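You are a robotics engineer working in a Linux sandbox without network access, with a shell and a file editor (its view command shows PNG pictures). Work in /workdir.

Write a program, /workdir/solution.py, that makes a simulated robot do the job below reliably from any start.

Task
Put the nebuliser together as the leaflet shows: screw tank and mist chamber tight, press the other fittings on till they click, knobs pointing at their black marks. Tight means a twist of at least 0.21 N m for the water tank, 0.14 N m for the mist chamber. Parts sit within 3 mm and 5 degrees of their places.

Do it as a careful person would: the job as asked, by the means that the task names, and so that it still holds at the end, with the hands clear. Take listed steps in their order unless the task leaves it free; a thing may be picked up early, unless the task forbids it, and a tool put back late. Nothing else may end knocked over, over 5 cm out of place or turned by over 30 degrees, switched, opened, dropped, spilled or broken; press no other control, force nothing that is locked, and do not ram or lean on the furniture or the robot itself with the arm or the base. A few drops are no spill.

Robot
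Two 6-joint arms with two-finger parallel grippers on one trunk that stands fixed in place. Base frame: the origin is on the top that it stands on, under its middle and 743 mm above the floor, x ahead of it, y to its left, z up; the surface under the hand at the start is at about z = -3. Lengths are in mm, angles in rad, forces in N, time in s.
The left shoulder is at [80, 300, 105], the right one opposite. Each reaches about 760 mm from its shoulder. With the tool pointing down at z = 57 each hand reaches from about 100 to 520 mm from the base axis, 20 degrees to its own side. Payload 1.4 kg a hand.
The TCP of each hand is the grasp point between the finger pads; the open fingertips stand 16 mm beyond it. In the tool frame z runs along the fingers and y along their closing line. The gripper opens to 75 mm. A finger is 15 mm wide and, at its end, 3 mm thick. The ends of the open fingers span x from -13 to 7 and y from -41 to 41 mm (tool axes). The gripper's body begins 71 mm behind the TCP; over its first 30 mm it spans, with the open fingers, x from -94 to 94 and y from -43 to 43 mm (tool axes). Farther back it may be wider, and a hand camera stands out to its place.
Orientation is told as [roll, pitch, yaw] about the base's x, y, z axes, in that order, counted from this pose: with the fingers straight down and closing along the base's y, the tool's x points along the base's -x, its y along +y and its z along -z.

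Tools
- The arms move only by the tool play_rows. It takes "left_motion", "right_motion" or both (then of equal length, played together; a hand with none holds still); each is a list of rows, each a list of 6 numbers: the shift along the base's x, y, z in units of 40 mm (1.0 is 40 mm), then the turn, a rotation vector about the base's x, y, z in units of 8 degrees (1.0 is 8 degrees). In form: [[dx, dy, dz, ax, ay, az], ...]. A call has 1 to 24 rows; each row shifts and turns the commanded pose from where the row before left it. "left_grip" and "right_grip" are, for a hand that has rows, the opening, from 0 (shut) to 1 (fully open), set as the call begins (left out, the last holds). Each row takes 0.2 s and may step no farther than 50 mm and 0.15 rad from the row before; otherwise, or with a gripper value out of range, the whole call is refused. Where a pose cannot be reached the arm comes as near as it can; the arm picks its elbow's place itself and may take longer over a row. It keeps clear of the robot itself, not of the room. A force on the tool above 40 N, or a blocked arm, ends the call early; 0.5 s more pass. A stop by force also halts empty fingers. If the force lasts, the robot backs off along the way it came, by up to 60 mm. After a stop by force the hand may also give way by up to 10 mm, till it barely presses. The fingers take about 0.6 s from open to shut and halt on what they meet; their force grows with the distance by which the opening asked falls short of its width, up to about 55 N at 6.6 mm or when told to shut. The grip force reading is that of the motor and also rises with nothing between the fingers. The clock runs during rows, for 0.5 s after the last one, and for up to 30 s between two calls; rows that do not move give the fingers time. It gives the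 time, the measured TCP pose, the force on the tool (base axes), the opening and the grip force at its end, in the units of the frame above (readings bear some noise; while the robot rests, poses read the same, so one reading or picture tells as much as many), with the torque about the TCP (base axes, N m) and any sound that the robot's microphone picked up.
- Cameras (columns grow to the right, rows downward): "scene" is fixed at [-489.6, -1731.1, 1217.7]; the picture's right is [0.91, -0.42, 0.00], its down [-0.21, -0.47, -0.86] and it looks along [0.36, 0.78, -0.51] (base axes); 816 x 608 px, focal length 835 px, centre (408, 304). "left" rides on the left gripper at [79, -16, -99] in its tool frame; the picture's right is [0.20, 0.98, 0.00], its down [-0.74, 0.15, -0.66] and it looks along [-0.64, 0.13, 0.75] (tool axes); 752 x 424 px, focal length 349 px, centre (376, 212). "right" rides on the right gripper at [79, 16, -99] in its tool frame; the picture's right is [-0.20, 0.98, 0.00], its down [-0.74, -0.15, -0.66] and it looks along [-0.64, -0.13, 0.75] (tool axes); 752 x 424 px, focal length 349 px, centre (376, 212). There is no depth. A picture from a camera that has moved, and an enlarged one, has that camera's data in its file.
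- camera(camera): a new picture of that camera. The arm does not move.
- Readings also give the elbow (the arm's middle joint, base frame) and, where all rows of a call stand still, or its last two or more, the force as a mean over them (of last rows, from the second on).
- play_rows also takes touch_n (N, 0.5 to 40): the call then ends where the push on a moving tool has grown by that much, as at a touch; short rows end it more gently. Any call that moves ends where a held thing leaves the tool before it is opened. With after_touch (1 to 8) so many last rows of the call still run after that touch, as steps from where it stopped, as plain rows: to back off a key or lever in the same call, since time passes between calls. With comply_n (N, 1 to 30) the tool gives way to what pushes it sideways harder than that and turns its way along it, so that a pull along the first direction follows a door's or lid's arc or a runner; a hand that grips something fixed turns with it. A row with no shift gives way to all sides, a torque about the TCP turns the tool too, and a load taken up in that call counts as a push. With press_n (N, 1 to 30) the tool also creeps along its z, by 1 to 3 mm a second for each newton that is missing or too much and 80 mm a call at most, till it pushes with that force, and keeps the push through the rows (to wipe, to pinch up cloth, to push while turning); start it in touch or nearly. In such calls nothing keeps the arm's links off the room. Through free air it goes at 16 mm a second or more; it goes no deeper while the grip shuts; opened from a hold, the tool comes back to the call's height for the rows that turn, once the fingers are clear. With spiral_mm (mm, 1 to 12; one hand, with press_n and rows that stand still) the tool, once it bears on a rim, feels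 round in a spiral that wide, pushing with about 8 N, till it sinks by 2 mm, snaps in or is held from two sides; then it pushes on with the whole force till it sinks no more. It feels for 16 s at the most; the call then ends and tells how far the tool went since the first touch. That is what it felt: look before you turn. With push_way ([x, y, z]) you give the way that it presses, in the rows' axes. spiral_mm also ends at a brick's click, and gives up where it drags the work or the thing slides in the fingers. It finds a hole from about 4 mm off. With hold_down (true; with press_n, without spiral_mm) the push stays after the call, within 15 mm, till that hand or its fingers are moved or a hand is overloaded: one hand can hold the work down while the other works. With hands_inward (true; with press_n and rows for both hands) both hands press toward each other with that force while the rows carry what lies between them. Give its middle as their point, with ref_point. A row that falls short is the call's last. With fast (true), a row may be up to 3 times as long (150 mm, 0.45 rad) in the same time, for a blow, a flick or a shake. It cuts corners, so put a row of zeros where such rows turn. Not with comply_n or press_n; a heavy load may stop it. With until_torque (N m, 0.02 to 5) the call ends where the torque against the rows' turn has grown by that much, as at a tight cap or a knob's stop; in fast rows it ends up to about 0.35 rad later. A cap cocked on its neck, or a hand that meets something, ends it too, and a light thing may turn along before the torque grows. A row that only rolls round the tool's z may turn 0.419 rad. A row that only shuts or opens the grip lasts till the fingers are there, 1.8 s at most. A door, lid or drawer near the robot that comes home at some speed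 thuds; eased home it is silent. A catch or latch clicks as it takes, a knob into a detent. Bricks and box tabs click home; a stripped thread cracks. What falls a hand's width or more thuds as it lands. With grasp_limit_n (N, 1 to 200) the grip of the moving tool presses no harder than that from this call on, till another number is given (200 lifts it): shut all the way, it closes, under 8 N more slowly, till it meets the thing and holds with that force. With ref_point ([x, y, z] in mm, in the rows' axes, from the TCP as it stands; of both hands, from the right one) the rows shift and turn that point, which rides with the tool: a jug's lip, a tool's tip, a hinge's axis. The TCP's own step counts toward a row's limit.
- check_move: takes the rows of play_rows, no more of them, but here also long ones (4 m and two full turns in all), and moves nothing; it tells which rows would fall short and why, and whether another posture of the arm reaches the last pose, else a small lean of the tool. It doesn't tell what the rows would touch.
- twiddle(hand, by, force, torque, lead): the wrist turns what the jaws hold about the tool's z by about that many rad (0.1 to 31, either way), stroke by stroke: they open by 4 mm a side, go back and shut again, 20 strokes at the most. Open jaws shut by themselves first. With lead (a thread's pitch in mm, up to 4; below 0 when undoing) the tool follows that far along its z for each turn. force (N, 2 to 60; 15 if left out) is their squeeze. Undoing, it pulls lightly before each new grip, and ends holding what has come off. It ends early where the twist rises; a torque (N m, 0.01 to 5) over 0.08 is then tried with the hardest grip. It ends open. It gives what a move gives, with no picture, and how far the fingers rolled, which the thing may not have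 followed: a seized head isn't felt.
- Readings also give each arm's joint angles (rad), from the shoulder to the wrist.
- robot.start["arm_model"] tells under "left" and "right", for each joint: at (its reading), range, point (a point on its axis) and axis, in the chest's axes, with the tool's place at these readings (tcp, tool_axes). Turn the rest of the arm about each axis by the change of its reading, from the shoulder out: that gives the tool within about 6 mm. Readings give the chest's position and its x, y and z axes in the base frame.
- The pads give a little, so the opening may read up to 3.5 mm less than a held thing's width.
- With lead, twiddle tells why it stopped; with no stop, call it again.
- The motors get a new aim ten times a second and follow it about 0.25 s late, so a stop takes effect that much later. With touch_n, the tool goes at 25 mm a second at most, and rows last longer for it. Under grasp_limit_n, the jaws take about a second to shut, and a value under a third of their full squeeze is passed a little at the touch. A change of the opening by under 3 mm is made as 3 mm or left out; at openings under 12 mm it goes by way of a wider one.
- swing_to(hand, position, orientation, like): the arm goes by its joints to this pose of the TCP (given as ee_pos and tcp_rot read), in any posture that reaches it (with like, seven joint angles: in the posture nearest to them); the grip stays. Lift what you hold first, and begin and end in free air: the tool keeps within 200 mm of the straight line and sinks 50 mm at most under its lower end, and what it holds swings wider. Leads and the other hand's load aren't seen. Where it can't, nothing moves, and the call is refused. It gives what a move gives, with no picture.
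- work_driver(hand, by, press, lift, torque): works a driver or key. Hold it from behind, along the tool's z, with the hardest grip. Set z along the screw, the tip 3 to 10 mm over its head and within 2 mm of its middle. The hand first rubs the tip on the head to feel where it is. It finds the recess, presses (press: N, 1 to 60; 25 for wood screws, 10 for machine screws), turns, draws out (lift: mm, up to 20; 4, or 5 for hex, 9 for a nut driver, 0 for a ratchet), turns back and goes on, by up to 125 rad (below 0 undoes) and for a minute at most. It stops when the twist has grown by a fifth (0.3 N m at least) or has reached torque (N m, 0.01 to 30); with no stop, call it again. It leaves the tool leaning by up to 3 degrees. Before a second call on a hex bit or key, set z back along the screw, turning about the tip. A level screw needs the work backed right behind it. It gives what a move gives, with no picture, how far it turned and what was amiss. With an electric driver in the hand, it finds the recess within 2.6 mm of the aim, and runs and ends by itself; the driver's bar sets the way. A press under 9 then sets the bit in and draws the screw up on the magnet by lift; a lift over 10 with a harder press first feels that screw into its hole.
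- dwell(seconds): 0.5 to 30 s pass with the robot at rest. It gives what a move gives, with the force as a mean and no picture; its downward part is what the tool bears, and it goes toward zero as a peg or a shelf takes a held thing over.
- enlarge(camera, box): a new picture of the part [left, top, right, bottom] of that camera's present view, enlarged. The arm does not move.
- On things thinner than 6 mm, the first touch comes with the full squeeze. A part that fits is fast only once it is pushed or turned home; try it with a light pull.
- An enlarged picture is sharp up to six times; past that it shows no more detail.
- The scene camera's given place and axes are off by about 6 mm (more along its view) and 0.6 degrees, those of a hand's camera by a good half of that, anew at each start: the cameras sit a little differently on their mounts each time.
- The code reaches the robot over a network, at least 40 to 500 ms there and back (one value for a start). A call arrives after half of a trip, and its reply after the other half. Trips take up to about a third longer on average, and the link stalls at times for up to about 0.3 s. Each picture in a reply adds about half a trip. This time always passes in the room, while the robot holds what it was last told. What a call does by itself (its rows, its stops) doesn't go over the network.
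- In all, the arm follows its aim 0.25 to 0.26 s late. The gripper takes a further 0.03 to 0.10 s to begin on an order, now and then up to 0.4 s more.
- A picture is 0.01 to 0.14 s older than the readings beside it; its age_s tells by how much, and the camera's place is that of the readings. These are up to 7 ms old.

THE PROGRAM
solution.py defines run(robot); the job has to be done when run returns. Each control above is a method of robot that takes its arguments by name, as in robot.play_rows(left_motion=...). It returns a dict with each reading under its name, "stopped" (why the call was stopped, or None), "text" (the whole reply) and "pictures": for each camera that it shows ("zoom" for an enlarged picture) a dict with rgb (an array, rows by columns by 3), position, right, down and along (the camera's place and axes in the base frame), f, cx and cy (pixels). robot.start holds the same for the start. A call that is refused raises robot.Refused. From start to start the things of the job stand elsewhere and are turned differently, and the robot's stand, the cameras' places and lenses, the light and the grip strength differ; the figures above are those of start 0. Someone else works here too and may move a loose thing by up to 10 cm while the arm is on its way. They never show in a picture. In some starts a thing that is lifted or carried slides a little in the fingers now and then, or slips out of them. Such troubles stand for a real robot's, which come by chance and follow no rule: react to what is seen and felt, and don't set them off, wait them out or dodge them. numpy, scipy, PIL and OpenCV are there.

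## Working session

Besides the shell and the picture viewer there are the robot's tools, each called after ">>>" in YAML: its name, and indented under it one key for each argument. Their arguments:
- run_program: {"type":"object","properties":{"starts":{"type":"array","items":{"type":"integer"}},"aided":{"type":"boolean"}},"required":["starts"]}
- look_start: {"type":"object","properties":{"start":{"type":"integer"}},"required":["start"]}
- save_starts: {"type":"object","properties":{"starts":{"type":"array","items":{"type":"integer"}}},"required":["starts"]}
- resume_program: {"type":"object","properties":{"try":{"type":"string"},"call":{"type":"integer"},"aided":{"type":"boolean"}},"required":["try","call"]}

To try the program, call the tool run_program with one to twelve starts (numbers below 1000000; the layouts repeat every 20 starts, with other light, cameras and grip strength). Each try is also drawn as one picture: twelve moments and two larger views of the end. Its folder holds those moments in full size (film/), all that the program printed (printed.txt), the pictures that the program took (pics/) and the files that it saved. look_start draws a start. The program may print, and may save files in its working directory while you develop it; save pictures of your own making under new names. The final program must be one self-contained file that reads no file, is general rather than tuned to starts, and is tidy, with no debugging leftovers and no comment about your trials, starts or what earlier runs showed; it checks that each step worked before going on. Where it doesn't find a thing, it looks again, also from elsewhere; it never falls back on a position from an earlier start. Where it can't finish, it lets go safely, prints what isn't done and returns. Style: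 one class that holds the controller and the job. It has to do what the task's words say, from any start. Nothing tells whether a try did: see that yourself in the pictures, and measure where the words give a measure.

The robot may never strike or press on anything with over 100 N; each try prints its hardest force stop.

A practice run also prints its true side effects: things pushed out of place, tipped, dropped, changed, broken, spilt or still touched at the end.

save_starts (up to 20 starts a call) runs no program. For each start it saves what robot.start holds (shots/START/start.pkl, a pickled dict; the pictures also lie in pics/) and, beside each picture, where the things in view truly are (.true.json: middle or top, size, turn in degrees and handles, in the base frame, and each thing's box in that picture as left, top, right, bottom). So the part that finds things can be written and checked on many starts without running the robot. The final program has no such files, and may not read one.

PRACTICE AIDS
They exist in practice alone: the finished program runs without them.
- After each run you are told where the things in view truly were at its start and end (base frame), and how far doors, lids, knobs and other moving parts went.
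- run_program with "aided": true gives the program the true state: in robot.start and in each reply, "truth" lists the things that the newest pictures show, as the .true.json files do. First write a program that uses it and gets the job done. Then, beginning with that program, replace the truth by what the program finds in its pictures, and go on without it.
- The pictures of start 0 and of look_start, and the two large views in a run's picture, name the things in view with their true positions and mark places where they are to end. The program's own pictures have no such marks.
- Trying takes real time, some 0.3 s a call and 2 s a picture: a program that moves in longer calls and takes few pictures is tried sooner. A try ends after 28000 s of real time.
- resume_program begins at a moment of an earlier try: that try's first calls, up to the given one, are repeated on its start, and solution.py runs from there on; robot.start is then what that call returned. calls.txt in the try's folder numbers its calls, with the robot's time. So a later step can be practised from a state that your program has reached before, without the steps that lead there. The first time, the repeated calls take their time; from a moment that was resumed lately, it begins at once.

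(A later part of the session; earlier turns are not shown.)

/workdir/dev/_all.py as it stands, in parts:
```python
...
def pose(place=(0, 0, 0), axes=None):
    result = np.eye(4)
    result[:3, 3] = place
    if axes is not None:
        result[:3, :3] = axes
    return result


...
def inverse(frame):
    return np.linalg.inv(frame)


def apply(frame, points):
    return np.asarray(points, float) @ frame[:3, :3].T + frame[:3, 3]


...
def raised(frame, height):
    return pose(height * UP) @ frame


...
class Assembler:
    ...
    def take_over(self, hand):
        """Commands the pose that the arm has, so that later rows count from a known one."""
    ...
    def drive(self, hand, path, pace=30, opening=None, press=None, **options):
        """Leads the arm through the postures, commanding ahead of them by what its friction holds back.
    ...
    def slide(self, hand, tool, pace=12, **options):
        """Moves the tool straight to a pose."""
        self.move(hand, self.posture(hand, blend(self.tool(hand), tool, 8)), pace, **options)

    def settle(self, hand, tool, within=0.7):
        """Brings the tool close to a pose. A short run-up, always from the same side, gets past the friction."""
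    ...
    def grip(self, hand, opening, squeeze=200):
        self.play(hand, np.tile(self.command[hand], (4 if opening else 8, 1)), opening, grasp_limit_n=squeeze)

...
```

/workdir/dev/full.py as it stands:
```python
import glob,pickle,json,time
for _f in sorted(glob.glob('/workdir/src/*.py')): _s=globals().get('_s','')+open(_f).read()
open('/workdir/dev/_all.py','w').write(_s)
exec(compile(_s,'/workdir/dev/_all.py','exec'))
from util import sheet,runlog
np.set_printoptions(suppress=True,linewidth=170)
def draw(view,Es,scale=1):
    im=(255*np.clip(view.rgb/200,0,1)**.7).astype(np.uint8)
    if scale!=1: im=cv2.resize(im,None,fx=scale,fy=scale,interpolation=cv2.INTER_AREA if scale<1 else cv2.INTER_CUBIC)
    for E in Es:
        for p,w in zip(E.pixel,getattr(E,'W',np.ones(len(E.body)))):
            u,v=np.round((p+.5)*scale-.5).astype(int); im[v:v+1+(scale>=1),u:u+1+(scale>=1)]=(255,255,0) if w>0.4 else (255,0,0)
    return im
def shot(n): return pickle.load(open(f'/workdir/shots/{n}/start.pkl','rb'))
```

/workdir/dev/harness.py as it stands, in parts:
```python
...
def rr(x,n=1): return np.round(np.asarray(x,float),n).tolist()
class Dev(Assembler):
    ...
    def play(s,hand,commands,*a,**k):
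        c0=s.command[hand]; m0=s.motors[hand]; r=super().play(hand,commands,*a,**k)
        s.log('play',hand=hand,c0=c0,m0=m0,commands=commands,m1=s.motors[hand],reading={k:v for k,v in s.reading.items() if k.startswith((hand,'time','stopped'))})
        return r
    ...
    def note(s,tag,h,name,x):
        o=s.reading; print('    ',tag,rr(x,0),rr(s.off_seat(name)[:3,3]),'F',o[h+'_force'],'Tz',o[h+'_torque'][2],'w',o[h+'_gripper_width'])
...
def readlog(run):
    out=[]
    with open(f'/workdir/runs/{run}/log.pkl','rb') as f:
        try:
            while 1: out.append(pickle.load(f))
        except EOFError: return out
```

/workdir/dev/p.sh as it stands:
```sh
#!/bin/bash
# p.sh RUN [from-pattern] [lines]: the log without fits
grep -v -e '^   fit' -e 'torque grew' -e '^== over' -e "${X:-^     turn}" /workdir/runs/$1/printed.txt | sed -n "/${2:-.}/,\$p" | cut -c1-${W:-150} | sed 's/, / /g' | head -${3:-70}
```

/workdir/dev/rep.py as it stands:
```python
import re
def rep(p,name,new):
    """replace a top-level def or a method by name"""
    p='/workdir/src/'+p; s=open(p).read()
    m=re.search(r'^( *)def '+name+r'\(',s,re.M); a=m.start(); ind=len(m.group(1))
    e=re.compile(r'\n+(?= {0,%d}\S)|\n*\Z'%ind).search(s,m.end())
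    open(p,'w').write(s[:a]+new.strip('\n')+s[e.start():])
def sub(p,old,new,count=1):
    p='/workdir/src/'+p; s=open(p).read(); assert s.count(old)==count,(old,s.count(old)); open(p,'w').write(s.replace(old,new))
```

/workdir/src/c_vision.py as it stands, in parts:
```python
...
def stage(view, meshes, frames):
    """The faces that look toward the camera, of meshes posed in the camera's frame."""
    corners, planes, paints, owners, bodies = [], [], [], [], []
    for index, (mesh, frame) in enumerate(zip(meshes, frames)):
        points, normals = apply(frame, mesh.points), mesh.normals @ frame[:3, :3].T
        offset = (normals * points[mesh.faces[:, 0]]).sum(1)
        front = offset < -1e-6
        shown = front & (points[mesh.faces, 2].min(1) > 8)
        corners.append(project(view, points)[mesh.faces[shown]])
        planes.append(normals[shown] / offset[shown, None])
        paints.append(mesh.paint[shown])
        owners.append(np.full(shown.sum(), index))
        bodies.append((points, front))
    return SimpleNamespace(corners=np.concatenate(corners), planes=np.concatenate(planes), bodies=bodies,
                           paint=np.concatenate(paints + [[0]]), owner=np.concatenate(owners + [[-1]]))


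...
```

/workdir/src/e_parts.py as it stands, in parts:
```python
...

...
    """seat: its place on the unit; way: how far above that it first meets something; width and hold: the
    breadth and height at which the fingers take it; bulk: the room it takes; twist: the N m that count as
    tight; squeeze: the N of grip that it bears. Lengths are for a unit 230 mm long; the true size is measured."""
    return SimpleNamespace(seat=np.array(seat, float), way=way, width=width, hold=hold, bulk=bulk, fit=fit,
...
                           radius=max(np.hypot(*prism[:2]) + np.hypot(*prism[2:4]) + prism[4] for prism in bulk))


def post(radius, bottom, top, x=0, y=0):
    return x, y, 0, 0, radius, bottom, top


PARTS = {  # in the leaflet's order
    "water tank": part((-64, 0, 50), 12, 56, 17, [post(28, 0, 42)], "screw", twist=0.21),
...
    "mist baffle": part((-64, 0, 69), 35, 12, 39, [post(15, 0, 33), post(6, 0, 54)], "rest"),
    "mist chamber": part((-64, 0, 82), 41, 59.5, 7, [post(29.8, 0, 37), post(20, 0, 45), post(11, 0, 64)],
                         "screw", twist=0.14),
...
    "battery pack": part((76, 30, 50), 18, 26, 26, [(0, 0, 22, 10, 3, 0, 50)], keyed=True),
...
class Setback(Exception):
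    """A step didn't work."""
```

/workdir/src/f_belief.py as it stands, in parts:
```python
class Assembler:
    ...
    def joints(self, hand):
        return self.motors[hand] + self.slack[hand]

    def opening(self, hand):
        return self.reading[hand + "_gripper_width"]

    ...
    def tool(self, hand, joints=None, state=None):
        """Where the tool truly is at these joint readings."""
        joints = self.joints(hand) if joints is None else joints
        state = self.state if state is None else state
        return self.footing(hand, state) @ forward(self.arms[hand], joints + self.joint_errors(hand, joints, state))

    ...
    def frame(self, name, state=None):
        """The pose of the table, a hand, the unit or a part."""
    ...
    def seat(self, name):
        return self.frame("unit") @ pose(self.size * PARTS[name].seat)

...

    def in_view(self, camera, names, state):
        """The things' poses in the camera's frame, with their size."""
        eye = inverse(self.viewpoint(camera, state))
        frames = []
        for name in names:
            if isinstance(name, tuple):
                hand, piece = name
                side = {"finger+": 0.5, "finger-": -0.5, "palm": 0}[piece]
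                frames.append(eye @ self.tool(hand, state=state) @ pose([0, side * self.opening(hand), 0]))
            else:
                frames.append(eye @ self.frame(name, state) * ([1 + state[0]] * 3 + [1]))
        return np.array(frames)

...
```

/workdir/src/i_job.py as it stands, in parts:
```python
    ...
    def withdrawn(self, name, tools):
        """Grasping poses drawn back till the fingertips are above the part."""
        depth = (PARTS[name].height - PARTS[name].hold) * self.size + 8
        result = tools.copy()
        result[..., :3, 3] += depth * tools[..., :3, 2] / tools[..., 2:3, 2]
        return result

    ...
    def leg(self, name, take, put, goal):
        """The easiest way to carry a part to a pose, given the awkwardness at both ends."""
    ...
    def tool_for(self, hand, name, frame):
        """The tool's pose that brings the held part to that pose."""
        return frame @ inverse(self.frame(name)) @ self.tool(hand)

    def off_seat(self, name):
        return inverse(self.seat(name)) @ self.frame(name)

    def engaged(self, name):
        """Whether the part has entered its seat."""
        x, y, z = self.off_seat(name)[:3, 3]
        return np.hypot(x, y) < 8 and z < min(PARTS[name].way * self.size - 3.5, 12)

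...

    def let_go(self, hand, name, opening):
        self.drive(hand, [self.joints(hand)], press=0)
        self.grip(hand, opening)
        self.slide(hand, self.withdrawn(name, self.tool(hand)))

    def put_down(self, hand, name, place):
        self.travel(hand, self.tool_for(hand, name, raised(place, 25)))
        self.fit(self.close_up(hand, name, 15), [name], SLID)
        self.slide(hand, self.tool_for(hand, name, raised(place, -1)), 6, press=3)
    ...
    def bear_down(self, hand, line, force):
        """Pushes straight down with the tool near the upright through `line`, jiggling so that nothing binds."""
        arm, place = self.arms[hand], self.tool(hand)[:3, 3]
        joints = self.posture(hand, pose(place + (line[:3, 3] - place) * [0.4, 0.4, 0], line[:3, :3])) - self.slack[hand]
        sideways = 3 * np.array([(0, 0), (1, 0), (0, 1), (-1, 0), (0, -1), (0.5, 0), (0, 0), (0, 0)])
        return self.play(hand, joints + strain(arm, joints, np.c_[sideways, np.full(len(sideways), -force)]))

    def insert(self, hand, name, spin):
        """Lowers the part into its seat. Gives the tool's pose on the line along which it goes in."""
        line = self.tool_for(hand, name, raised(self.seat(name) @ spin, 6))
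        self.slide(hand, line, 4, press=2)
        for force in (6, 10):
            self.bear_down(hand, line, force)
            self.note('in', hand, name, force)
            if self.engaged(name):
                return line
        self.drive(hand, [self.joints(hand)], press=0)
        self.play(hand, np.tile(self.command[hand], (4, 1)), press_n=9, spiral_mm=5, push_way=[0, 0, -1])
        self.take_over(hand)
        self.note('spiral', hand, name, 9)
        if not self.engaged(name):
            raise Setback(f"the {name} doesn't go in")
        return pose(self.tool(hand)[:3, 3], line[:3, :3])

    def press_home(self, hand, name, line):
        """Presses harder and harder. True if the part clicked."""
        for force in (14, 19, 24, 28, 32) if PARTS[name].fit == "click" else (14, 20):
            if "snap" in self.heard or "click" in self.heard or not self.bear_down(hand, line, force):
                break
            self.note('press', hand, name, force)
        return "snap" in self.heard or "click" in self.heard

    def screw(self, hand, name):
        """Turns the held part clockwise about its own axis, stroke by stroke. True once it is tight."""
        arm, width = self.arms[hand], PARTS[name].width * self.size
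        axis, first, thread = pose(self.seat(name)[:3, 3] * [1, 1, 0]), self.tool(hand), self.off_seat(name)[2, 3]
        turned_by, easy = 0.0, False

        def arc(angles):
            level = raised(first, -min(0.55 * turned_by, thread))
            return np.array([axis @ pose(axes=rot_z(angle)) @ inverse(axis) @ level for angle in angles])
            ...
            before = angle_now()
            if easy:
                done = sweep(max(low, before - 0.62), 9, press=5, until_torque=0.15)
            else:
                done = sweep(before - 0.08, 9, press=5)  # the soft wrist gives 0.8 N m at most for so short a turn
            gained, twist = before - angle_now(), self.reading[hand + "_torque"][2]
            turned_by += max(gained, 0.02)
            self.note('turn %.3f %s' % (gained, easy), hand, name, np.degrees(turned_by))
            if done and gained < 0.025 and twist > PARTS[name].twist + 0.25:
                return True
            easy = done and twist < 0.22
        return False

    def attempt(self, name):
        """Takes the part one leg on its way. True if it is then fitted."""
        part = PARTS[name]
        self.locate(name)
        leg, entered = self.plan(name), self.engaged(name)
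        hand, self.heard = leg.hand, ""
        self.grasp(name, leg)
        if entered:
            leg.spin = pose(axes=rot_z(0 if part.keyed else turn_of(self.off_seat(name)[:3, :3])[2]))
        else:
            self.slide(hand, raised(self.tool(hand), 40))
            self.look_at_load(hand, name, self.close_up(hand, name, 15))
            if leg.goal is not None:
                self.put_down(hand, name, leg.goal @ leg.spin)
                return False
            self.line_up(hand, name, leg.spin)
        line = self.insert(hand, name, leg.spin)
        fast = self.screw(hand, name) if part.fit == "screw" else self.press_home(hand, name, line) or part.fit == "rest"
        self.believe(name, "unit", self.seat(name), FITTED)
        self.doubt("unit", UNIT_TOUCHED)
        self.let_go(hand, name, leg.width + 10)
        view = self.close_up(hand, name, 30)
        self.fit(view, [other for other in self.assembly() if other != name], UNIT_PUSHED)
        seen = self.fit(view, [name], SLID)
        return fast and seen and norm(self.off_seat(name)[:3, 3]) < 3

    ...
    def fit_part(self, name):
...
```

>>> resume_program:
  try: "027_start5"
  call: 291
  aided: true

```text
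start 5: the program ran to its end; ended at 978 s after 126 calls; force stops 0; side effects: nb unit is still touched; nb filter is still touched; picture: runs/028_start5/film.png
truly, at the start (base frame, mm): nebuliser unit middle [287.0, 173.0, 27.0], turned 101.0 degrees; dose cup middle [174.0, 358.0, 15.0], turned -76.0 degrees; mist baffle middle [220.0, 436.0, 24.0], turned -76.0 degrees; air filter middle [296.0, -118.0, 9.0], turned -76.0 degrees; water tank middle [267.0, 508.0, 17.0], turned -76.0 degrees; mist chamber middle [143.0, 481.0, 29.0], turned -76.0 degrees; pleated tube middle [297.0, 390.0, 19.0], turned -76.0 degrees; mouthpiece middle [402.0, -19.0, 12.0], turned -76.0 degrees; filter cover middle [288.0, -43.0, 12.0], turned -76.0 degrees; battery pack middle [443.0, -141.0, 21.0], turned -56.0 degrees; timer knob middle [303.0, -194.0, 4.0], turned -51.0 degrees; mist knob middle [374.0, -173.0, 4.0], turned -111.0 degrees; nebuliser leaflet middle [522.0, 224.0, 123.0], turned -76.0 degrees; controls tray middle [358.0, -102.0, -3.0], turned -76.0 degrees; chamber tray middle [221.0, 431.0, -1.0], turned -76.0 degrees
truly, at the end (base frame, mm): nebuliser unit middle [229.0, 202.0, 77.0], turned 24.0 degrees; dose cup middle [172.0, 165.0, 132.0], turned 108.0 degrees; mist baffle middle [174.0, 162.0, 143.0], turned 92.0 degrees; air filter middle [231.0, 231.0, 115.0], turned -87.0 degrees; water tank middle [171.0, 168.0, 118.0], turned 71.0 degrees; mist chamber middle [175.0, 160.0, 163.0], turned 134.0 degrees; pleated tube middle [297.0, 391.0, 19.0], turned -76.0 degrees; mouthpiece middle [403.0, -19.0, 12.0], turned -76.0 degrees; filter cover middle [288.0, -43.0, 12.0], turned -76.0 degrees; battery pack middle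 [443.0, -141.0, 21.0], turned -56.0 degrees; timer knob middle [303.0, -194.0, 4.0], turned -51.0 degrees; mist knob middle [375.0, -173.0, 4.0], turned -111.0 degrees; chamber tray middle [221.0, 431.0, -1.0], turned -76.0 degrees; nebuliser leaflet middle [522.0, 224.0, 123.0], turned -76.0 degrees; controls tray middle [358.0, -102.0, -3.0], turned -76.0 degrees
```

```bash
cd /workdir; grep -v '^== over' runs/028_start5/printed.txt | cut -c1-140 | sed 's/, / /g' | head -90
```

```text
== attempt air filter @291 t=703.0
   fit #294 right ['air filter'] q 0.84 s 0.9
   fit #294 right ['air filter'] q 0.84 s 0.5
  plan air filter left cost 0.36 tilt 20.0 w 29.7  0.2 s
   fit #298 left ['air filter'] q 0.81 s 0.8
   fit #298 left ['air filter'] q 0.81 s 0.3
   fit #310 left ['air filter'] q 0.32 s 1.3
   fit #310 left ['air filter'] q 0.32 s 0.5
air filter: the air filter doesn't sit in the fingers as it did; trying again
   fit #313 left ['air filter'] q 0.29 s 1.5
   fit #313 left ['air filter'] q 0.30 s 0.9
   fit #320 left ['unit' 'water tank' 'dose cup'] q 0.81 s 1.3
   fit #320 left ['unit' 'water tank' 'dose cup'] q 0.81 s 1.0
== attempt air filter @320 t=767.3
   fit #322 right ['air filter'] q 0.84 s 1.7
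   fit #322 right ['air filter'] q 0.84 s 1.3
  plan air filter left cost 0.36 tilt 20.0 w 29.7  0.3 s
   fit #325 left ['air filter'] q 0.82 s 0.7
   fit #325 left ['air filter'] q 0.82 s 0.4
   fit #331 left ['air filter'] q 0.30 s 2.8
   fit #331 left ['air filter'] q 0.35 s 1.1
air filter: the air filter doesn't sit in the fingers as it did; trying again
   fit #334 left ['air filter'] q 0.29 s 2.7
   fit #334 left ['air filter'] q 0.31 s 2.8
   fit #341 left ['unit' 'water tank' 'dose cup'] q 0.81 s 0.9
   fit #341 left ['unit' 'water tank' 'dose cup'] q 0.81 s 0.6
== attempt air filter @341 t=811.2
   fit #343 right ['air filter'] q 0.84 s 1.7
   fit #343 right ['air filter'] q 0.84 s 1.3
  plan air filter left cost 0.36 tilt 20.0 w 29.7  0.2 s
   fit #346 left ['air filter'] q 0.79 s 0.6
   fit #346 left ['air filter'] q 0.79 s 0.4
   fit #352 left ['air filter'] q 0.30 s 1.7
   fit #352 left ['air filter'] q 0.29 s 2.8
air filter: the air filter doesn't sit in the fingers as it did; trying again
   fit #355 left ['air filter'] q 0.30 s 1.7
   fit #355 left ['air filter'] q 0.30 s 2.4
   fit #362 left ['unit' 'water tank' 'dose cup'] q 0.81 s 0.5
   fit #362 left ['unit' 'water tank' 'dose cup'] q 0.81 s 0.5
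== attempt air filter @362 t=856.0
   fit #364 right ['air filter'] q 0.84 s 1.4
   fit #364 right ['air filter'] q 0.84 s 1.1
  plan air filter left cost 0.36 tilt 20.0 w 29.7  0.3 s
   fit #367 left ['air filter'] q 0.80 s 0.5
   fit #367 left ['air filter'] q 0.80 s 0.3
   fit #371 left ['air filter'] q 0.35 s 1.7
   fit #371 left ['air filter'] q 0.34 s 0.9
air filter: the air filter doesn't sit in the fingers as it did; trying again
   fit #374 left ['air filter'] q 0.36 s 1.7
   fit #374 left ['air filter'] q 0.32 s 1.2
   fit #381 left ['unit' 'water tank' 'dose cup'] q 0.81 s 0.5
   fit #381 left ['unit' 'water tank' 'dose cup'] q 0.81 s 0.4
== attempt air filter @381 t=895.8
   fit #383 right ['air filter'] q 0.84 s 1.4
   fit #383 right ['air filter'] q 0.84 s 1.0
  plan air filter left cost 0.36 tilt 20.0 w 29.7  0.2 s
   fit #386 left ['air filter'] q 0.80 s 0.6
   fit #386 left ['air filter'] q 0.80 s 0.4
   fit #390 left ['air filter'] q 0.37 s 1.5
   fit #390 left ['air filter'] q 0.38 s 2.2
   fit #392 left ['air filter'] q 0.46 s 0.3
   fit #392 left ['air filter'] q 0.45 s 0.8
   fit #392 left ['unit' 'water tank' 'dose cup'] q 0.78 s 1.4
   fit #392 left ['unit' 'water tank' 'dose cup'] q 0.78 s 1.2
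   fit #401 left ['air filter'] q 0.42 s 0.4
   fit #401 left ['air filter'] q 0.42 s 1.5
   fit #401 left ['unit' 'water tank' 'dose cup'] q 0.74 s 1.4
  ALIGN air filter err [-0.2 -1.7 0.9 0.2 1] off seat [1.4 -0.8 17.2] yaw -108.0 tilt 1
     in 6.0 [-0.0 3.7 1.2] F [1.5 0.4 1.1] Tz -0.12 w 24.3
     press 14.0 [-0.2 3.8 -2.6] F [1.4 -0.3 8.9] Tz -0.03 w 24.3
     press 19.0 [-0.2 4.3 -3.5] F [0.7 0.0 16.5] Tz -0.07 w 24.3
     press 24.0 [1.2 7.5 -8.0] F [1.9 -1.2 18.2] Tz -0.07 w 21.4
     press 28.0 [2.8 9.5 -11.2] F [1.3 0.4 22.3] Tz -0.08 w 21.4
     press 32.0 [2.9 9.6 -12.1] F [0.3 -0.9 28.1] Tz -0.07 w 21.1
   fit #412 left ['unit' 'water tank' 'dose cup'] q 0.00 s 8.4
   fit #412 left ['unit' 'water tank' 'dose cup'] q 0.00 s 10.2
   fit #412 left ['air filter'] q 0.48 s 3.7
   fit #412 left ['air filter'] q 0.49 s 1.3
  END air filter False off seat [-0.7 0.5 0.2] yaw -109.0 tilt 1 unit [275.0 175.0] 102.0 | seen [0.3 0.2 -2.1] [-0.9 0.5 0.0]
== attempt air filter @412 t=968.8
   fit #414 left ['air filter'] q 0.06 s 1.9
   fit #414 left ['air filter'] q 0.15 s 2.3
   fit #416 left ['air filter'] q 0.13 s 2.6
   fit #416 left ['air filter'] q 0.21 s 4.0
Traceback (most recent call last):
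  File "solution.py" line 7 in run
    for n in names[a:b+1]: A.fit_part(n)
                           ~~~~~~~~~~^^^
  File "/workdir/dev/_all.py" line 1383 in fit_part
    if self.attempt(name):
```

View /workdir/runs/028_start5/film.png

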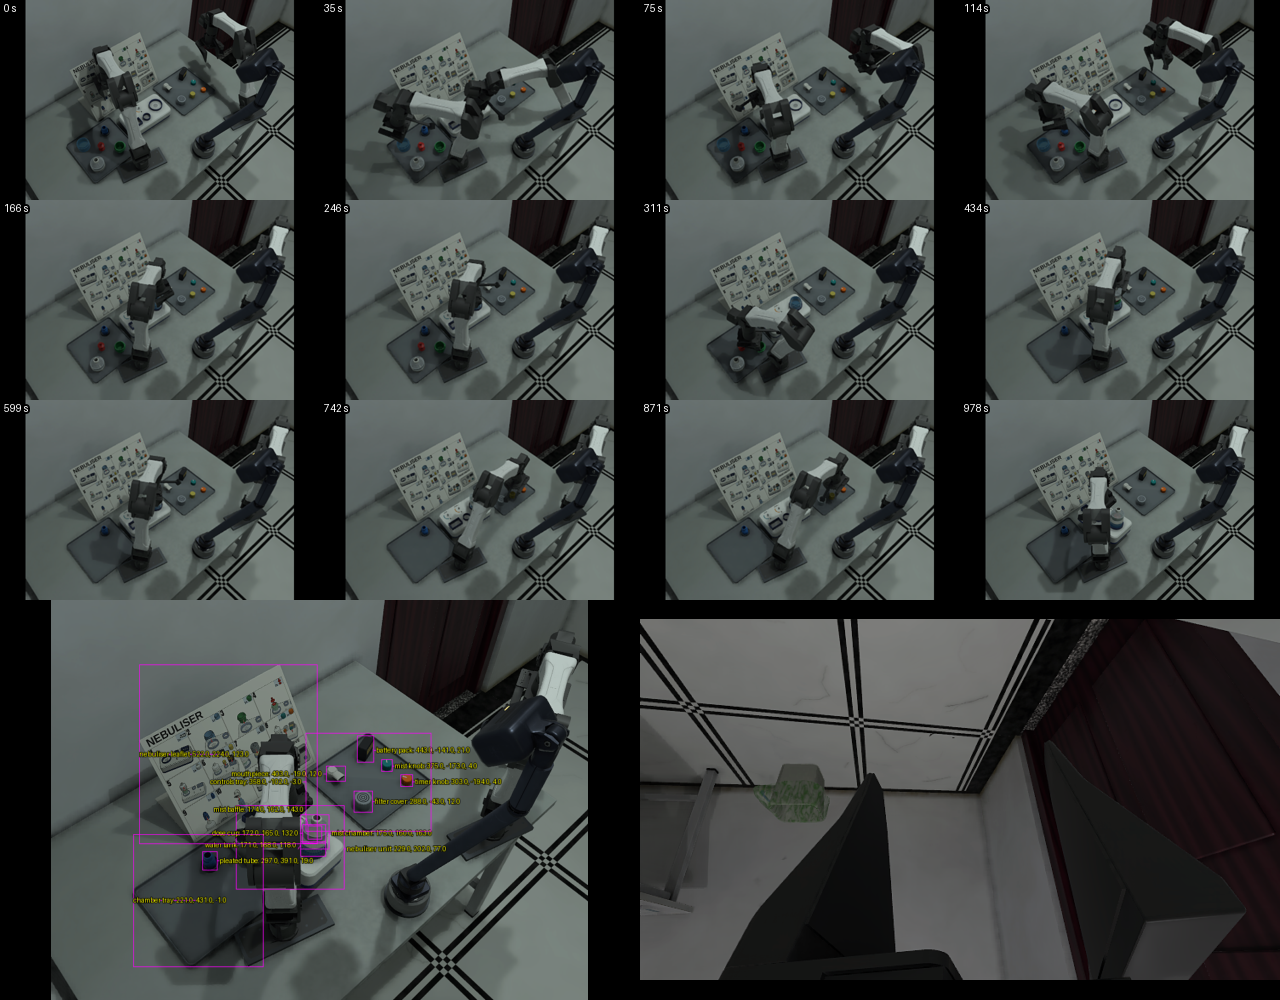

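```bash
cd /workdir/dev && python see.py 28 310 401 412 414 && python - <<'EOF'
from harness import *
L=readlog('028_start5')
for e in L:
    if e['kind']=='play' and 400<e['n']<420:
        r=e['reading']; h=e['hand']; print(e['n'],h,len(e['commands']),r['time_s'],r[h+'_gripper_width'],r[h+'_grasp_force'],r[h+'_ee_pos'],r[h+'_force'])
EOF
```

```text
310 air filter [0.32, 1.31] [0.33]
310 air filter [0.32, 0.49] [0.33]
401 air filter [0.42, 0.43] [0.41]
401 air filter [0.42, 1.53] [0.43]
401 unit [0.74, 1.36] [0.67, 0.57, 0.8]
412 unit [0.0, 10.25] [0.64, 0.54, 0.79]
412 air filter [0.48, 3.65] [0.41]
412 air filter [0.49, 1.31] [0.44]
414 air filter [0.06, 1.93] [0.1]
414 air filter [0.15, 2.29] [0.17]
drawn
402 left 7 945.5 24.3 4.2 [253.1, 179.9, 80.1] [-0.2, -1.0, 2.5]
403 left 8 947.8 24.3 4.1 [250.9, 178.8, 75.3] [1.5, 0.4, 1.1]
404 left 8 950.1 24.3 4.0 [250.8, 178.7, 71.5] [1.4, -0.3, 8.9]
405 left 8 952.4 24.3 3.9 [250.3, 178.6, 70.6] [0.7, 0.0, 16.5]
406 left 8 954.7 21.4 9.9 [247.2, 179.2, 66.1] [1.9, -1.2, 18.2]
407 left 8 957.0 21.4 8.8 [244.8, 180.2, 62.8] [1.3, 0.4, 22.3]
408 left 8 959.3 21.1 8.2 [244.6, 180.4, 62.0] [0.3, -0.9, 28.1]
409 left 2 960.8 21.1 7.5 [249.3, 178.2, 67.6] [-0.8, -1.3, 2.2]
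410 left 4 967.1 21.1 0.1 [249.3, 178.2, 67.6] [-0.7, -2.2, 2.9]
411 left 5 968.8 21.4 0.0 [237.8, 178.4, 70.6] [3.5, -0.5, -18.5]
413 left 10 973.2 21.8 0.1 [197.2, 210.9, 127.5] [2.3, -0.5, -21.0]
415 left 11 977.1 21.8 0.0 [229.1, 231.8, 125.3] [-1.4, -0.4, -20.3]
```

View /workdir/pics/a.png

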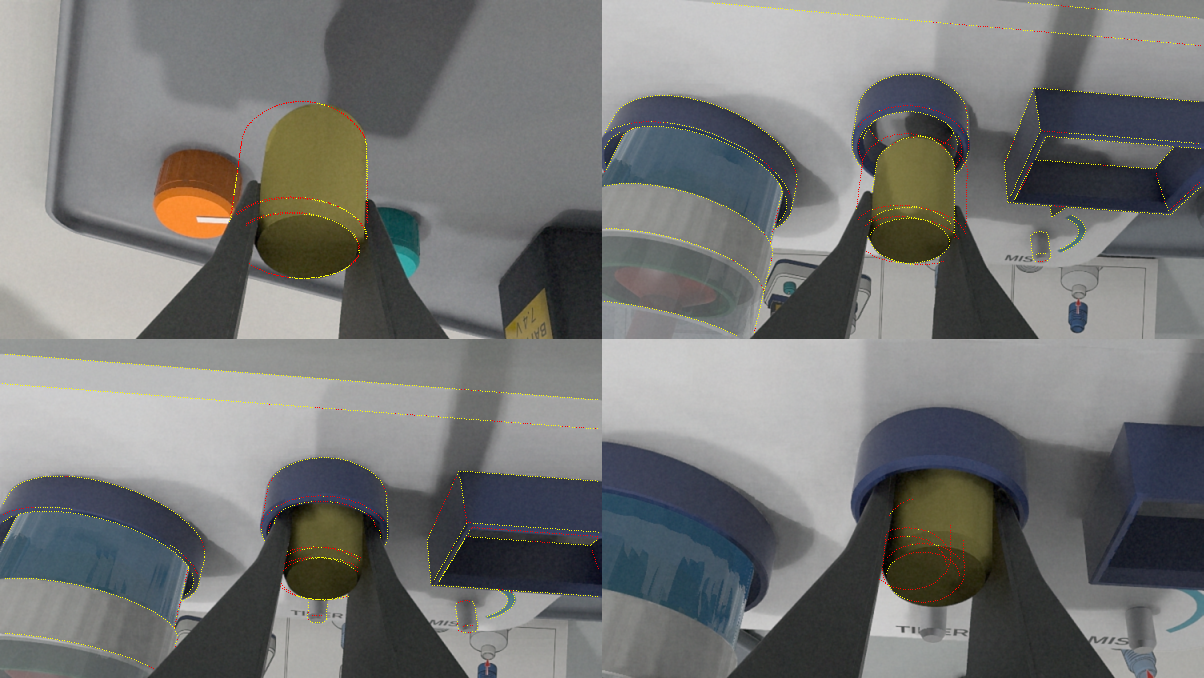

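View /workdir/pics/leaf.png

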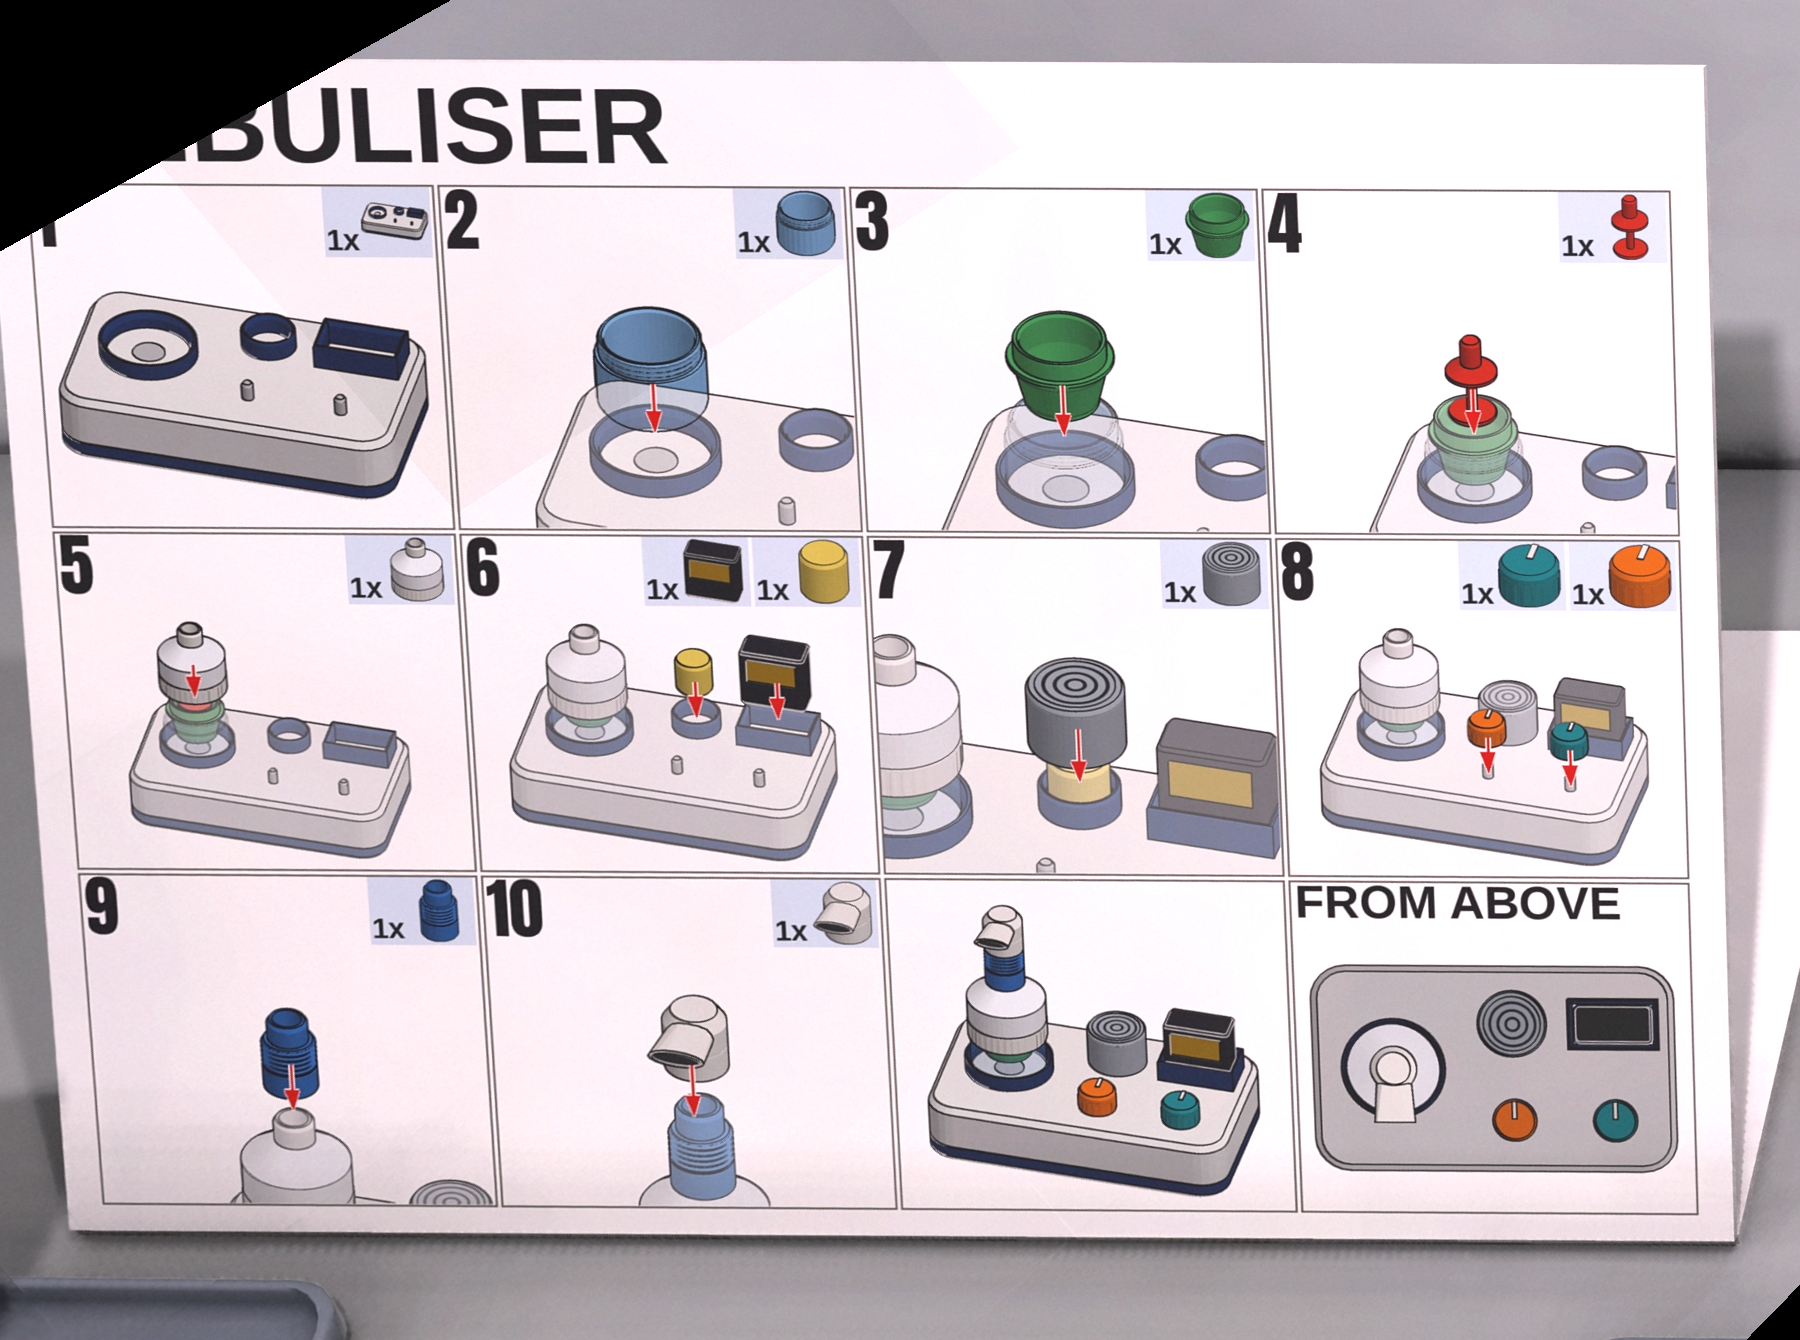

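```bash
cd /workdir && grep -n "squeeze" src/*.py | cut -c1-160; cat > /tmp/e.py <<'EOF'
import sys; sys.path.insert(0,'/workdir/dev')
from rep import *
sub('c_vision.py','mesh.normals @ frame[:3, :3].T','mesh.normals @ inverse(frame[:3, :3])')
sub('f_belief.py','''                frames.append(eye @ self.frame(name, state) * ([1 + state[0]] * 3 + [1]))
''','''                frames.append(eye @ self.frame(name, state) @ self.squash(name) * ([1 + state[0]] * 3 + [1]))
''')
sub('f_belief.py','''    def in_view(self''','''    def squash(self, name):
        """How the fingers have flattened a soft part."""
        hand, anchor = self.anchors[name]
        if hand not in HANDS or PARTS[name].squeeze == FIRM:
            return pose()
        loss = max(1 - (self.opening(hand) + 0.4) / (PARTS[name].width * self.size), 0)
        return pose(axes=np.eye(3) - min(loss, 0.5) * np.outer(anchor[1, :3], anchor[1, :3]))

    def in_view(self''')
sub('e_parts.py','squeeze=50):','squeeze=FIRM):')
sub('e_parts.py','def part(seat','FIRM = 50  # N of grip\n\n\ndef part(seat')
sub('e_parts.py','squeeze=20','squeeze=12')
sub('e_parts.py','14, 28, 15.5, [post(14, 0, 28)], squeeze=6','14, 28, 17, [post(14, 0, 28)], "rest", squeeze=6')
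rep('i_job.py','let_go','''
    def let_go(self, hand, name, opening):
        self.drive(hand, [self.joints(hand)], press=0)
        self.grip(hand, opening)
        if self.opening(hand) < min(opening, FULL_OPENING) - 5:
            self.grip(hand, max(self.opening(hand) - 4, 1))  # fingers that are spread against something would drag it
        self.slide(hand, self.withdrawn(name, self.tool(hand)))
''')
rep('i_job.py','insert','''
    def insert(self, hand, name, spin):
        """Lowers the part into its seat. Gives the tool's pose on the line along which it goes in."""
        line = self.tool_for(hand, name, raised(self.seat(name) @ spin, 1 if PARTS[name].fit == "rest" else 4))
        self.slide(hand, line, 4, press=2)
        self.note('down', hand, name, 2)
        for force in (6, 10):
            if not self.engaged(name):
                self.bear_down(hand, line, force)
                self.note('in', hand, name, force)
        if self.engaged(name):
            return line
        self.drive(hand, [self.joints(hand)], press=0)
        self.play(hand, np.tile(self.command[hand], (4, 1)), press_n=9, spiral_mm=5, push_way=[0, 0, -1])
        self.take_over(hand)
        self.note('spiral', hand, name, 9)
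        if not self.engaged(name):
            raise Setback(f"the {name} doesn't go in")
        return pose(self.tool(hand)[:3, 3], line[:3, :3])
''')
rep('i_job.py','press_home','''
    def press_home(self, hand, name, line):
        """Presses harder and harder. True if the part clicked."""
        for force in (8, 14, 19, 24, 28, 32):
            if "snap" in self.heard or "click" in self.heard or not self.bear_down(hand, line, force):
                break
            self.note('press', hand, name, force)
        return "snap" in self.heard or "click" in self.heard

    def fasten(self, hand, name, line):
        if PARTS[name].fit == "click":
            return self.press_home(hand, name, line)
        if self.off_seat(name)[2, 3] > 3:
            self.bear_down(hand, line, 6)
        return PARTS[name].fit == "rest" or self.screw(hand, name)
''')
sub('i_job.py','''        line = self.insert(hand, name, leg.spin)
        fast = self.screw(hand, name) if part.fit == "screw" else self.press_home(hand, name, line) or part.fit == "rest"
''','''        fast = self.fasten(hand, name, self.insert(hand, name, leg.spin))
''')
sub('i_job.py','gained < 0.025','gained < 0.018')
EOF
python /tmp/e.py; cat > solution.py <<'EOF'
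import sys; sys.path.insert(0,'/workdir/dev')
from harness import *
def run(robot):
    A=Dev(robot,'/workdir/runs/027_start5/mark_291.pkl'); t=time.time(); names=list(PARTS)
    try:
        A.fit_part('air filter')
        h='left'; A.grip(h,10); T=A.tool(h); top=apply(A.seat('air filter'),[0,0,28*A.size])
        T[:3,3]+=top+[0,0,4]-apply(T,[1,0,16]); A.slide(h,T); A.settle(h,T); A.slide(h,raised(T,-4),4)
        for F in (6,12,18,24,30): A.bear_down(h,T,F); print('top',F,rr(apply(A.tool(h),[1,0,16])-top),A.reading[h+'_force'],A.heard)
        A.drive(h,[A.joints(h)],press=0); A.slide(h,raised(T,10))
        for n in names[5:]: A.fit_part(n)
    except Exception: traceback.print_exc(file=sys.stdout)
    print('real',time.time()-t,'cpu',time.process_time(),' '*2500)
EOF
```

```text
src/e_parts.py:3:def part(seat, way, width, hold, bulk, fit="click", keyed=False, twist=0.0, squeeze=50):
src/e_parts.py:6:    tight; squeeze: the N of grip that it bears. Lengths are for a unit 230 mm long; the true size is measured."""
src/e_parts.py:8:                           keyed=keyed, twist=twist, squeeze=squeeze, height=max(prism[6] for prism in bulk),
src/e_parts.py:18:    "dose cup": part((-64, 0, 66), 26, 44.5, 29.5, [post(25.7, 0, 28), post(22.3, 0, 38)], "rest", squeeze=20),
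src/e_parts.py:22:    "air filter": part((12, 30, 50), 14, 28, 15.5, [post(14, 0, 28)], squeeze=6),
src/g_motion.py:81:    def grip(self, hand, opening, squeeze=200):
src/g_motion.py:82:        self.play(hand, np.tile(self.command[hand], (4 if opening else 8, 1)), opening, grasp_limit_n=squeeze)
src/i_job.py:87:        self.grip(hand, 0, PARTS[name].squeeze)
```

>>> resume_program:
  try: "027_start5"
  call: 291
  aided: true

```text
start 5: the program ran to its end; ended at 1592 s after 415 calls; force stops 0; side effects: none; picture: runs/029_start5/film.png
truly, at the start (base frame, mm): nebuliser unit middle [287.0, 173.0, 27.0], turned 101.0 degrees; dose cup middle [174.0, 358.0, 15.0], turned -76.0 degrees; mist baffle middle [220.0, 436.0, 24.0], turned -76.0 degrees; air filter middle [296.0, -118.0, 9.0], turned -76.0 degrees; water tank middle [267.0, 508.0, 17.0], turned -76.0 degrees; mist chamber middle [143.0, 481.0, 29.0], turned -76.0 degrees; pleated tube middle [297.0, 390.0, 19.0], turned -76.0 degrees; mouthpiece middle [402.0, -19.0, 12.0], turned -76.0 degrees; filter cover middle [288.0, -43.0, 12.0], turned -76.0 degrees; battery pack middle [443.0, -141.0, 21.0], turned -56.0 degrees; timer knob middle [303.0, -194.0, 4.0], turned -51.0 degrees; mist knob middle [374.0, -173.0, 4.0], turned -111.0 degrees; nebuliser leaflet middle [522.0, 224.0, 123.0], turned -76.0 degrees; controls tray middle [358.0, -102.0, -3.0], turned -76.0 degrees; chamber tray middle [221.0, 431.0, -1.0], turned -76.0 degrees
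truly, at the end (base frame, mm): nebuliser unit middle [287.0, 173.0, 27.0], turned 101.0 degrees; dose cup middle [300.0, 106.0, 81.0], turned -175.0 degrees; mist baffle middle [301.0, 106.0, 93.0], turned 169.0 degrees; water tank middle [300.0, 106.0, 66.0], turned 148.0 degrees; mist chamber middle [300.0, 106.0, 112.0], turned -149.0 degrees; pleated tube middle [300.0, 106.0, 154.0], turned -149.0 degrees; mouthpiece middle [311.0, 109.0, 181.0], turned 101.0 degrees; timer knob middle [320.0, 192.0, 54.0], turned 98.0 degrees; mist knob middle [307.0, 258.0, 54.0], turned 101.0 degrees; nebuliser leaflet middle [522.0, 224.0, 123.0], turned -76.0 degrees; controls tray middle [358.0, -102.0, -3.0], turned -76.0 degrees; chamber tray middle [221.0, 431.0, -1.0], turned -76.0 degrees
```

```bash
cd /workdir; dev/p.sh 029_start5 . 120; tail -c 2600 runs/029_start5/printed.txt | head -c 100
```

```text
== attempt air filter @291 t=703.0
  plan air filter left cost 0.34 tilt 20.0 w 29.7  0.2 s
  ALIGN air filter err [-0.8 -0.2 1.0 0.1 0] off seat [-0.5 -0.4 17.2] yaw -111.0 tilt 0
     down 2.0 [2.0 1.6 0.4] F [-0.6 -1.5 4.8] Tz -0.03 w 23.4
  END air filter True off seat [0.6 0.3 -0.8] yaw -111.0 tilt 0 unit [287.0 173.0] 101.0 | seen [1.0 0.0 -0.2] [0.2 0.4 0.0]
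top 6 [-4.0 -1.4 -0.2] [1.0 -1.7 4.8] 
top 12 [-9.0 0.4 -4.6] [0.9 0.0 7.5] 
top 18 [-7.2 1.6 -6.8] [0.9 -0.2 16.3] 
top 24 [-8.2 2.8 -10.6] [0.8 -0.4 20.3] 
top 30 [-9.6 3.8 -13.1] [1.5 -3.0 27.8] 
== attempt battery pack @339 t=807.1
  plan battery pack right cost 4.02 tilt 15.0 w 27.6 relay 1.6 s
  END battery pack False off seat [-349.3 22.2 -46.7] yaw -71.0 tilt 0 unit [287.0 173.0] 101.0 | seen [-366.4 14.6 -48.4] [0.0 0.0 -70.5]
== attempt battery pack @362 t=859.8
  plan battery pack left cost 0.31 tilt 20.0 w 53.0  0.0 s
  ALIGN battery pack err [1.1 0.9 -0.4 0.3 1 -0.1] off seat [-0.4 1.6 23.4] yaw 0.0 tilt 1
     down 2.0 [1.3 2.7 17.4] F [-0.7 -0.7 17.9] Tz 0.05 w 52.2
     in 6.0 [1.4 3.3 17.8] F [0.2 -0.6 6.5] Tz -0.04 w 52.2
     in 10.0 [1.2 3.6 17.6] F [-0.1 1.6 10.0] Tz -0.05 w 52.2
   #394 None ['the left tool went since the first touch: [-1.4 0.7 0.5]']
     spiral 9.0 [0.3 1.7 18.9] F [-3.4 1.1 -1.6] Tz -0.02 w 52.2
battery pack: the battery pack doesn't go in; trying again
== attempt battery pack @405 t=962.9
  plan battery pack left cost 0.41 tilt 15.0 w 53.0  0.0 s
  ALIGN battery pack err [1.1 0.9 0.1 0.1 1 -0.1] off seat [-0.4 1.6 21.5] yaw 0.0 tilt 1
     down 2.0 [-0.0 -1.5 6.9] F [0.8 -0.2 4.7] Tz -0.04 w 52.2
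     press 8.0 [0.7 -1.5 4.8] F [0.9 -1.5 5.5] Tz 0.02 w 52.2
     press 14.0 [1.3 -1.3 3.3] F [0.8 -1.5 13.6] Tz 0.02 w 52.2
   #452 None ['heard: snap']
     press 19.0 [1.4 -0.8 -1.1] F [1.0 -0.3 14.7] Tz -0.02 w 52.2
  END battery pack True off seat [0.1 -0.4 -0.3] yaw 0.0 tilt 1 unit [287.0 173.0] 101.0 | seen [-0.1 -0.8 0.0] [0.5 0.0 0.1]
== attempt filter cover @456 t=1056.0
  plan filter cover left cost 0.34 tilt 15.0 w 46.7  0.3 s
  ALIGN filter cover err [0.6 0.3 1.0 0.3 1] off seat [-0.3 0.5 31.4] yaw -177.0 tilt 1
     down 2.0 [0.5 -0.0 1.4] F [0.1 -1.7 2.8] Tz 0.04 w 45.4
     press 8.0 [0.2 -0.5 0.9] F [0.2 -1.3 9.6] Tz 0.0 w 45.4
   #492 None ['heard: snap']
     press 14.0 [0.6 0.2 -0.2] F [-1.4 2.0 11.7] Tz -0.04 w 45.4
  END filter cover True off seat [-0.3 0.5 0.2] yaw -177.0 tilt 0 unit [287.0 173.0] 101.0 | seen [0.0 -0.1 0.5] [0.0 0.2 -0.0]
== attempt timer knob @496 t=1141.0
  plan timer knob left cost 3.67 tilt 30.0 w 29.7  0.3 s
  ALIGN timer knob err [0.8 1.8 -0.6 0.3 1 2.0] off seat [-1.1 1.0 15.5] yaw -2.0 tilt 1
     down 2.0 [0.6 -0.0 1.1] F [0.6 1.0 2.7] Tz -0.04 w 28.2
     press 8.0 [2.1 -0.3 0.0] F [-0.3 -1.0 8.2] Tz 0.04 w 28.2
   #548 None ['heard: snap']
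     press 14.0 [1.8 0.7 -1.8] F [-0.1 -1.4 13.1] Tz 0.06 w 28.2
  END timer knob True off seat [-0.3 -0.1 0.3] yaw -3.0 tilt 0 unit [287.0 173.0] 101.0 | seen [1.1 -0.7 -0.6] [0.3 -0.3 -5.3]
== attempt mist knob @552 t=1263.6
  plan mist knob right cost 3.88 tilt 15.0 w 29.7 relay 6.7 s
  END mist knob False off seat [-279.1 80.2 -47.0] yaw -102.0 tilt 0 unit [287.0 173.0] 101.0 | seen [-291.2 78.3 -49.6] [-0.0 -0.0 -100.5]
== attempt mist knob @570 t=1309.9
  plan mist knob left cost 0.31 tilt 15.0 w 29.7  0.2 s
  ALIGN mist knob err [0.8 0.9 -0.1 0.1 0 0.4] off seat [-0.5 1.0 15.5] yaw 0.0 tilt 0
     down 2.0 [0.2 -0.4 2.2] F [0.7 -1.7 2.2] Tz 0.08 w 28.2
     press 8.0 [1.1 -0.6 0.4] F [2.1 -1.6 7.4] Tz -0.01 w 28.2
     press 14.0 [0.6 -0.3 -0.0] F [0.4 0.7 11.6] Tz -0.1 w 28.2
   #606 None ['heard: snap']
     press 19.0 [1.5 -0.2 -1.6] F [-0.1 -0.2 15.0] Tz -0.03 w 28.2
  END mist knob True off seat [-0.6 0.1 0.3] yaw 0.0 tilt 0 unit [287.0 173.0] 101.0 | seen [0.1 -0.3 -0.2] [0.0 -0.0 1.1]
== attempt pleated tube @610 t=1396.0
  plan pleated tube left cost 0.32 tilt 20.0 w 31.2  0.1 s
  ALIGN pleated tube err [0.6 0.5 0.2 0.4 0] off seat [-0.4 1.0 18.5] yaw 110.0 tilt 0
     down 2.0 [0.2 0.2 8.8] F [2.9 -1.1 6.8] Tz -0.04 w 28.8
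     press 8.0 [1.3 -0.7 6.3] F [0.4 -0.2 4.4] Tz 0.09 w 28.8
     press 14.0 [2.3 -0.8 4.1] F [1.8 -3.9 12.0] Tz 0.11 w 28.8
   #636 None ['heard: snap']
     press 19.0 [3.0 0.1 -1.9] F [-1.0 -0.9 14.4] Tz 0.02 w 28.8
  END pleated tube True off seat [-0.6 0.0 -0.4] yaw 110.0 tilt 0 unit [287.0 173.0] 101.0 | seen [-0.1 -0.3 -0.1] [0.3 0.0 -0.0]
== attempt mouthpiece @640 t=1449.5
  plan mouthpiece right cost 5.06 tilt 15.0 w 31.1 relay 2.8 s
  END mouthpiece False off seat [-208.9 53.0 -160.2] yaw -101.0 tilt 0 unit [287.0 173.0] 101.0 | seen [-218.2 48.3 -171.3] [-0.0 -0.0 -100.7]
== attempt mouthpiece @663 t=1503.8
  plan mouthpiece left cost 1.11 tilt 25.0 w 31.1  0.0 s
  ALIGN mouthpiece err [-0.1 -0.3 2.0 0.2 1 0.1] off seat [0.2 -0.0 15.8] yaw 0.0 tilt 1
     down 2.0 [0.1 0.3 8.1] F [1.5 -2.5 6.5] Tz 0.01 w 29.8
     press 8.0 [0.8 0.7 6.0] F [0.5 -0.1 5.3] Tz 0.02 w 29.8
     press 14.0 [1.7 1.2 3.2] F [-0.4 -1.1 11.0] Tz 0.04 w 29.8
   #702 None ['heard: snap']
     press 19.0 [2.4 1.7 -1.4] F [1.0 -2.7 15.1] Tz -0.02 w 29.8
  END mouthpiece True off seat [0.2 -0.0 -0.3] yaw 0.0 tilt 1 unit [287.0 173.0] 101.0 | seen [0.1 -0.1 0.1] [1.1 0.0 0.6]
real 879.1069989204407 cpu 45.206244463                                                                                                               
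87.0, 173.0] 101.0 | seen [0.1, -0.1, 0.1] [1.1, 0.0, 0.6]
real 879.1069989204407 cpu 45.206244463  
```

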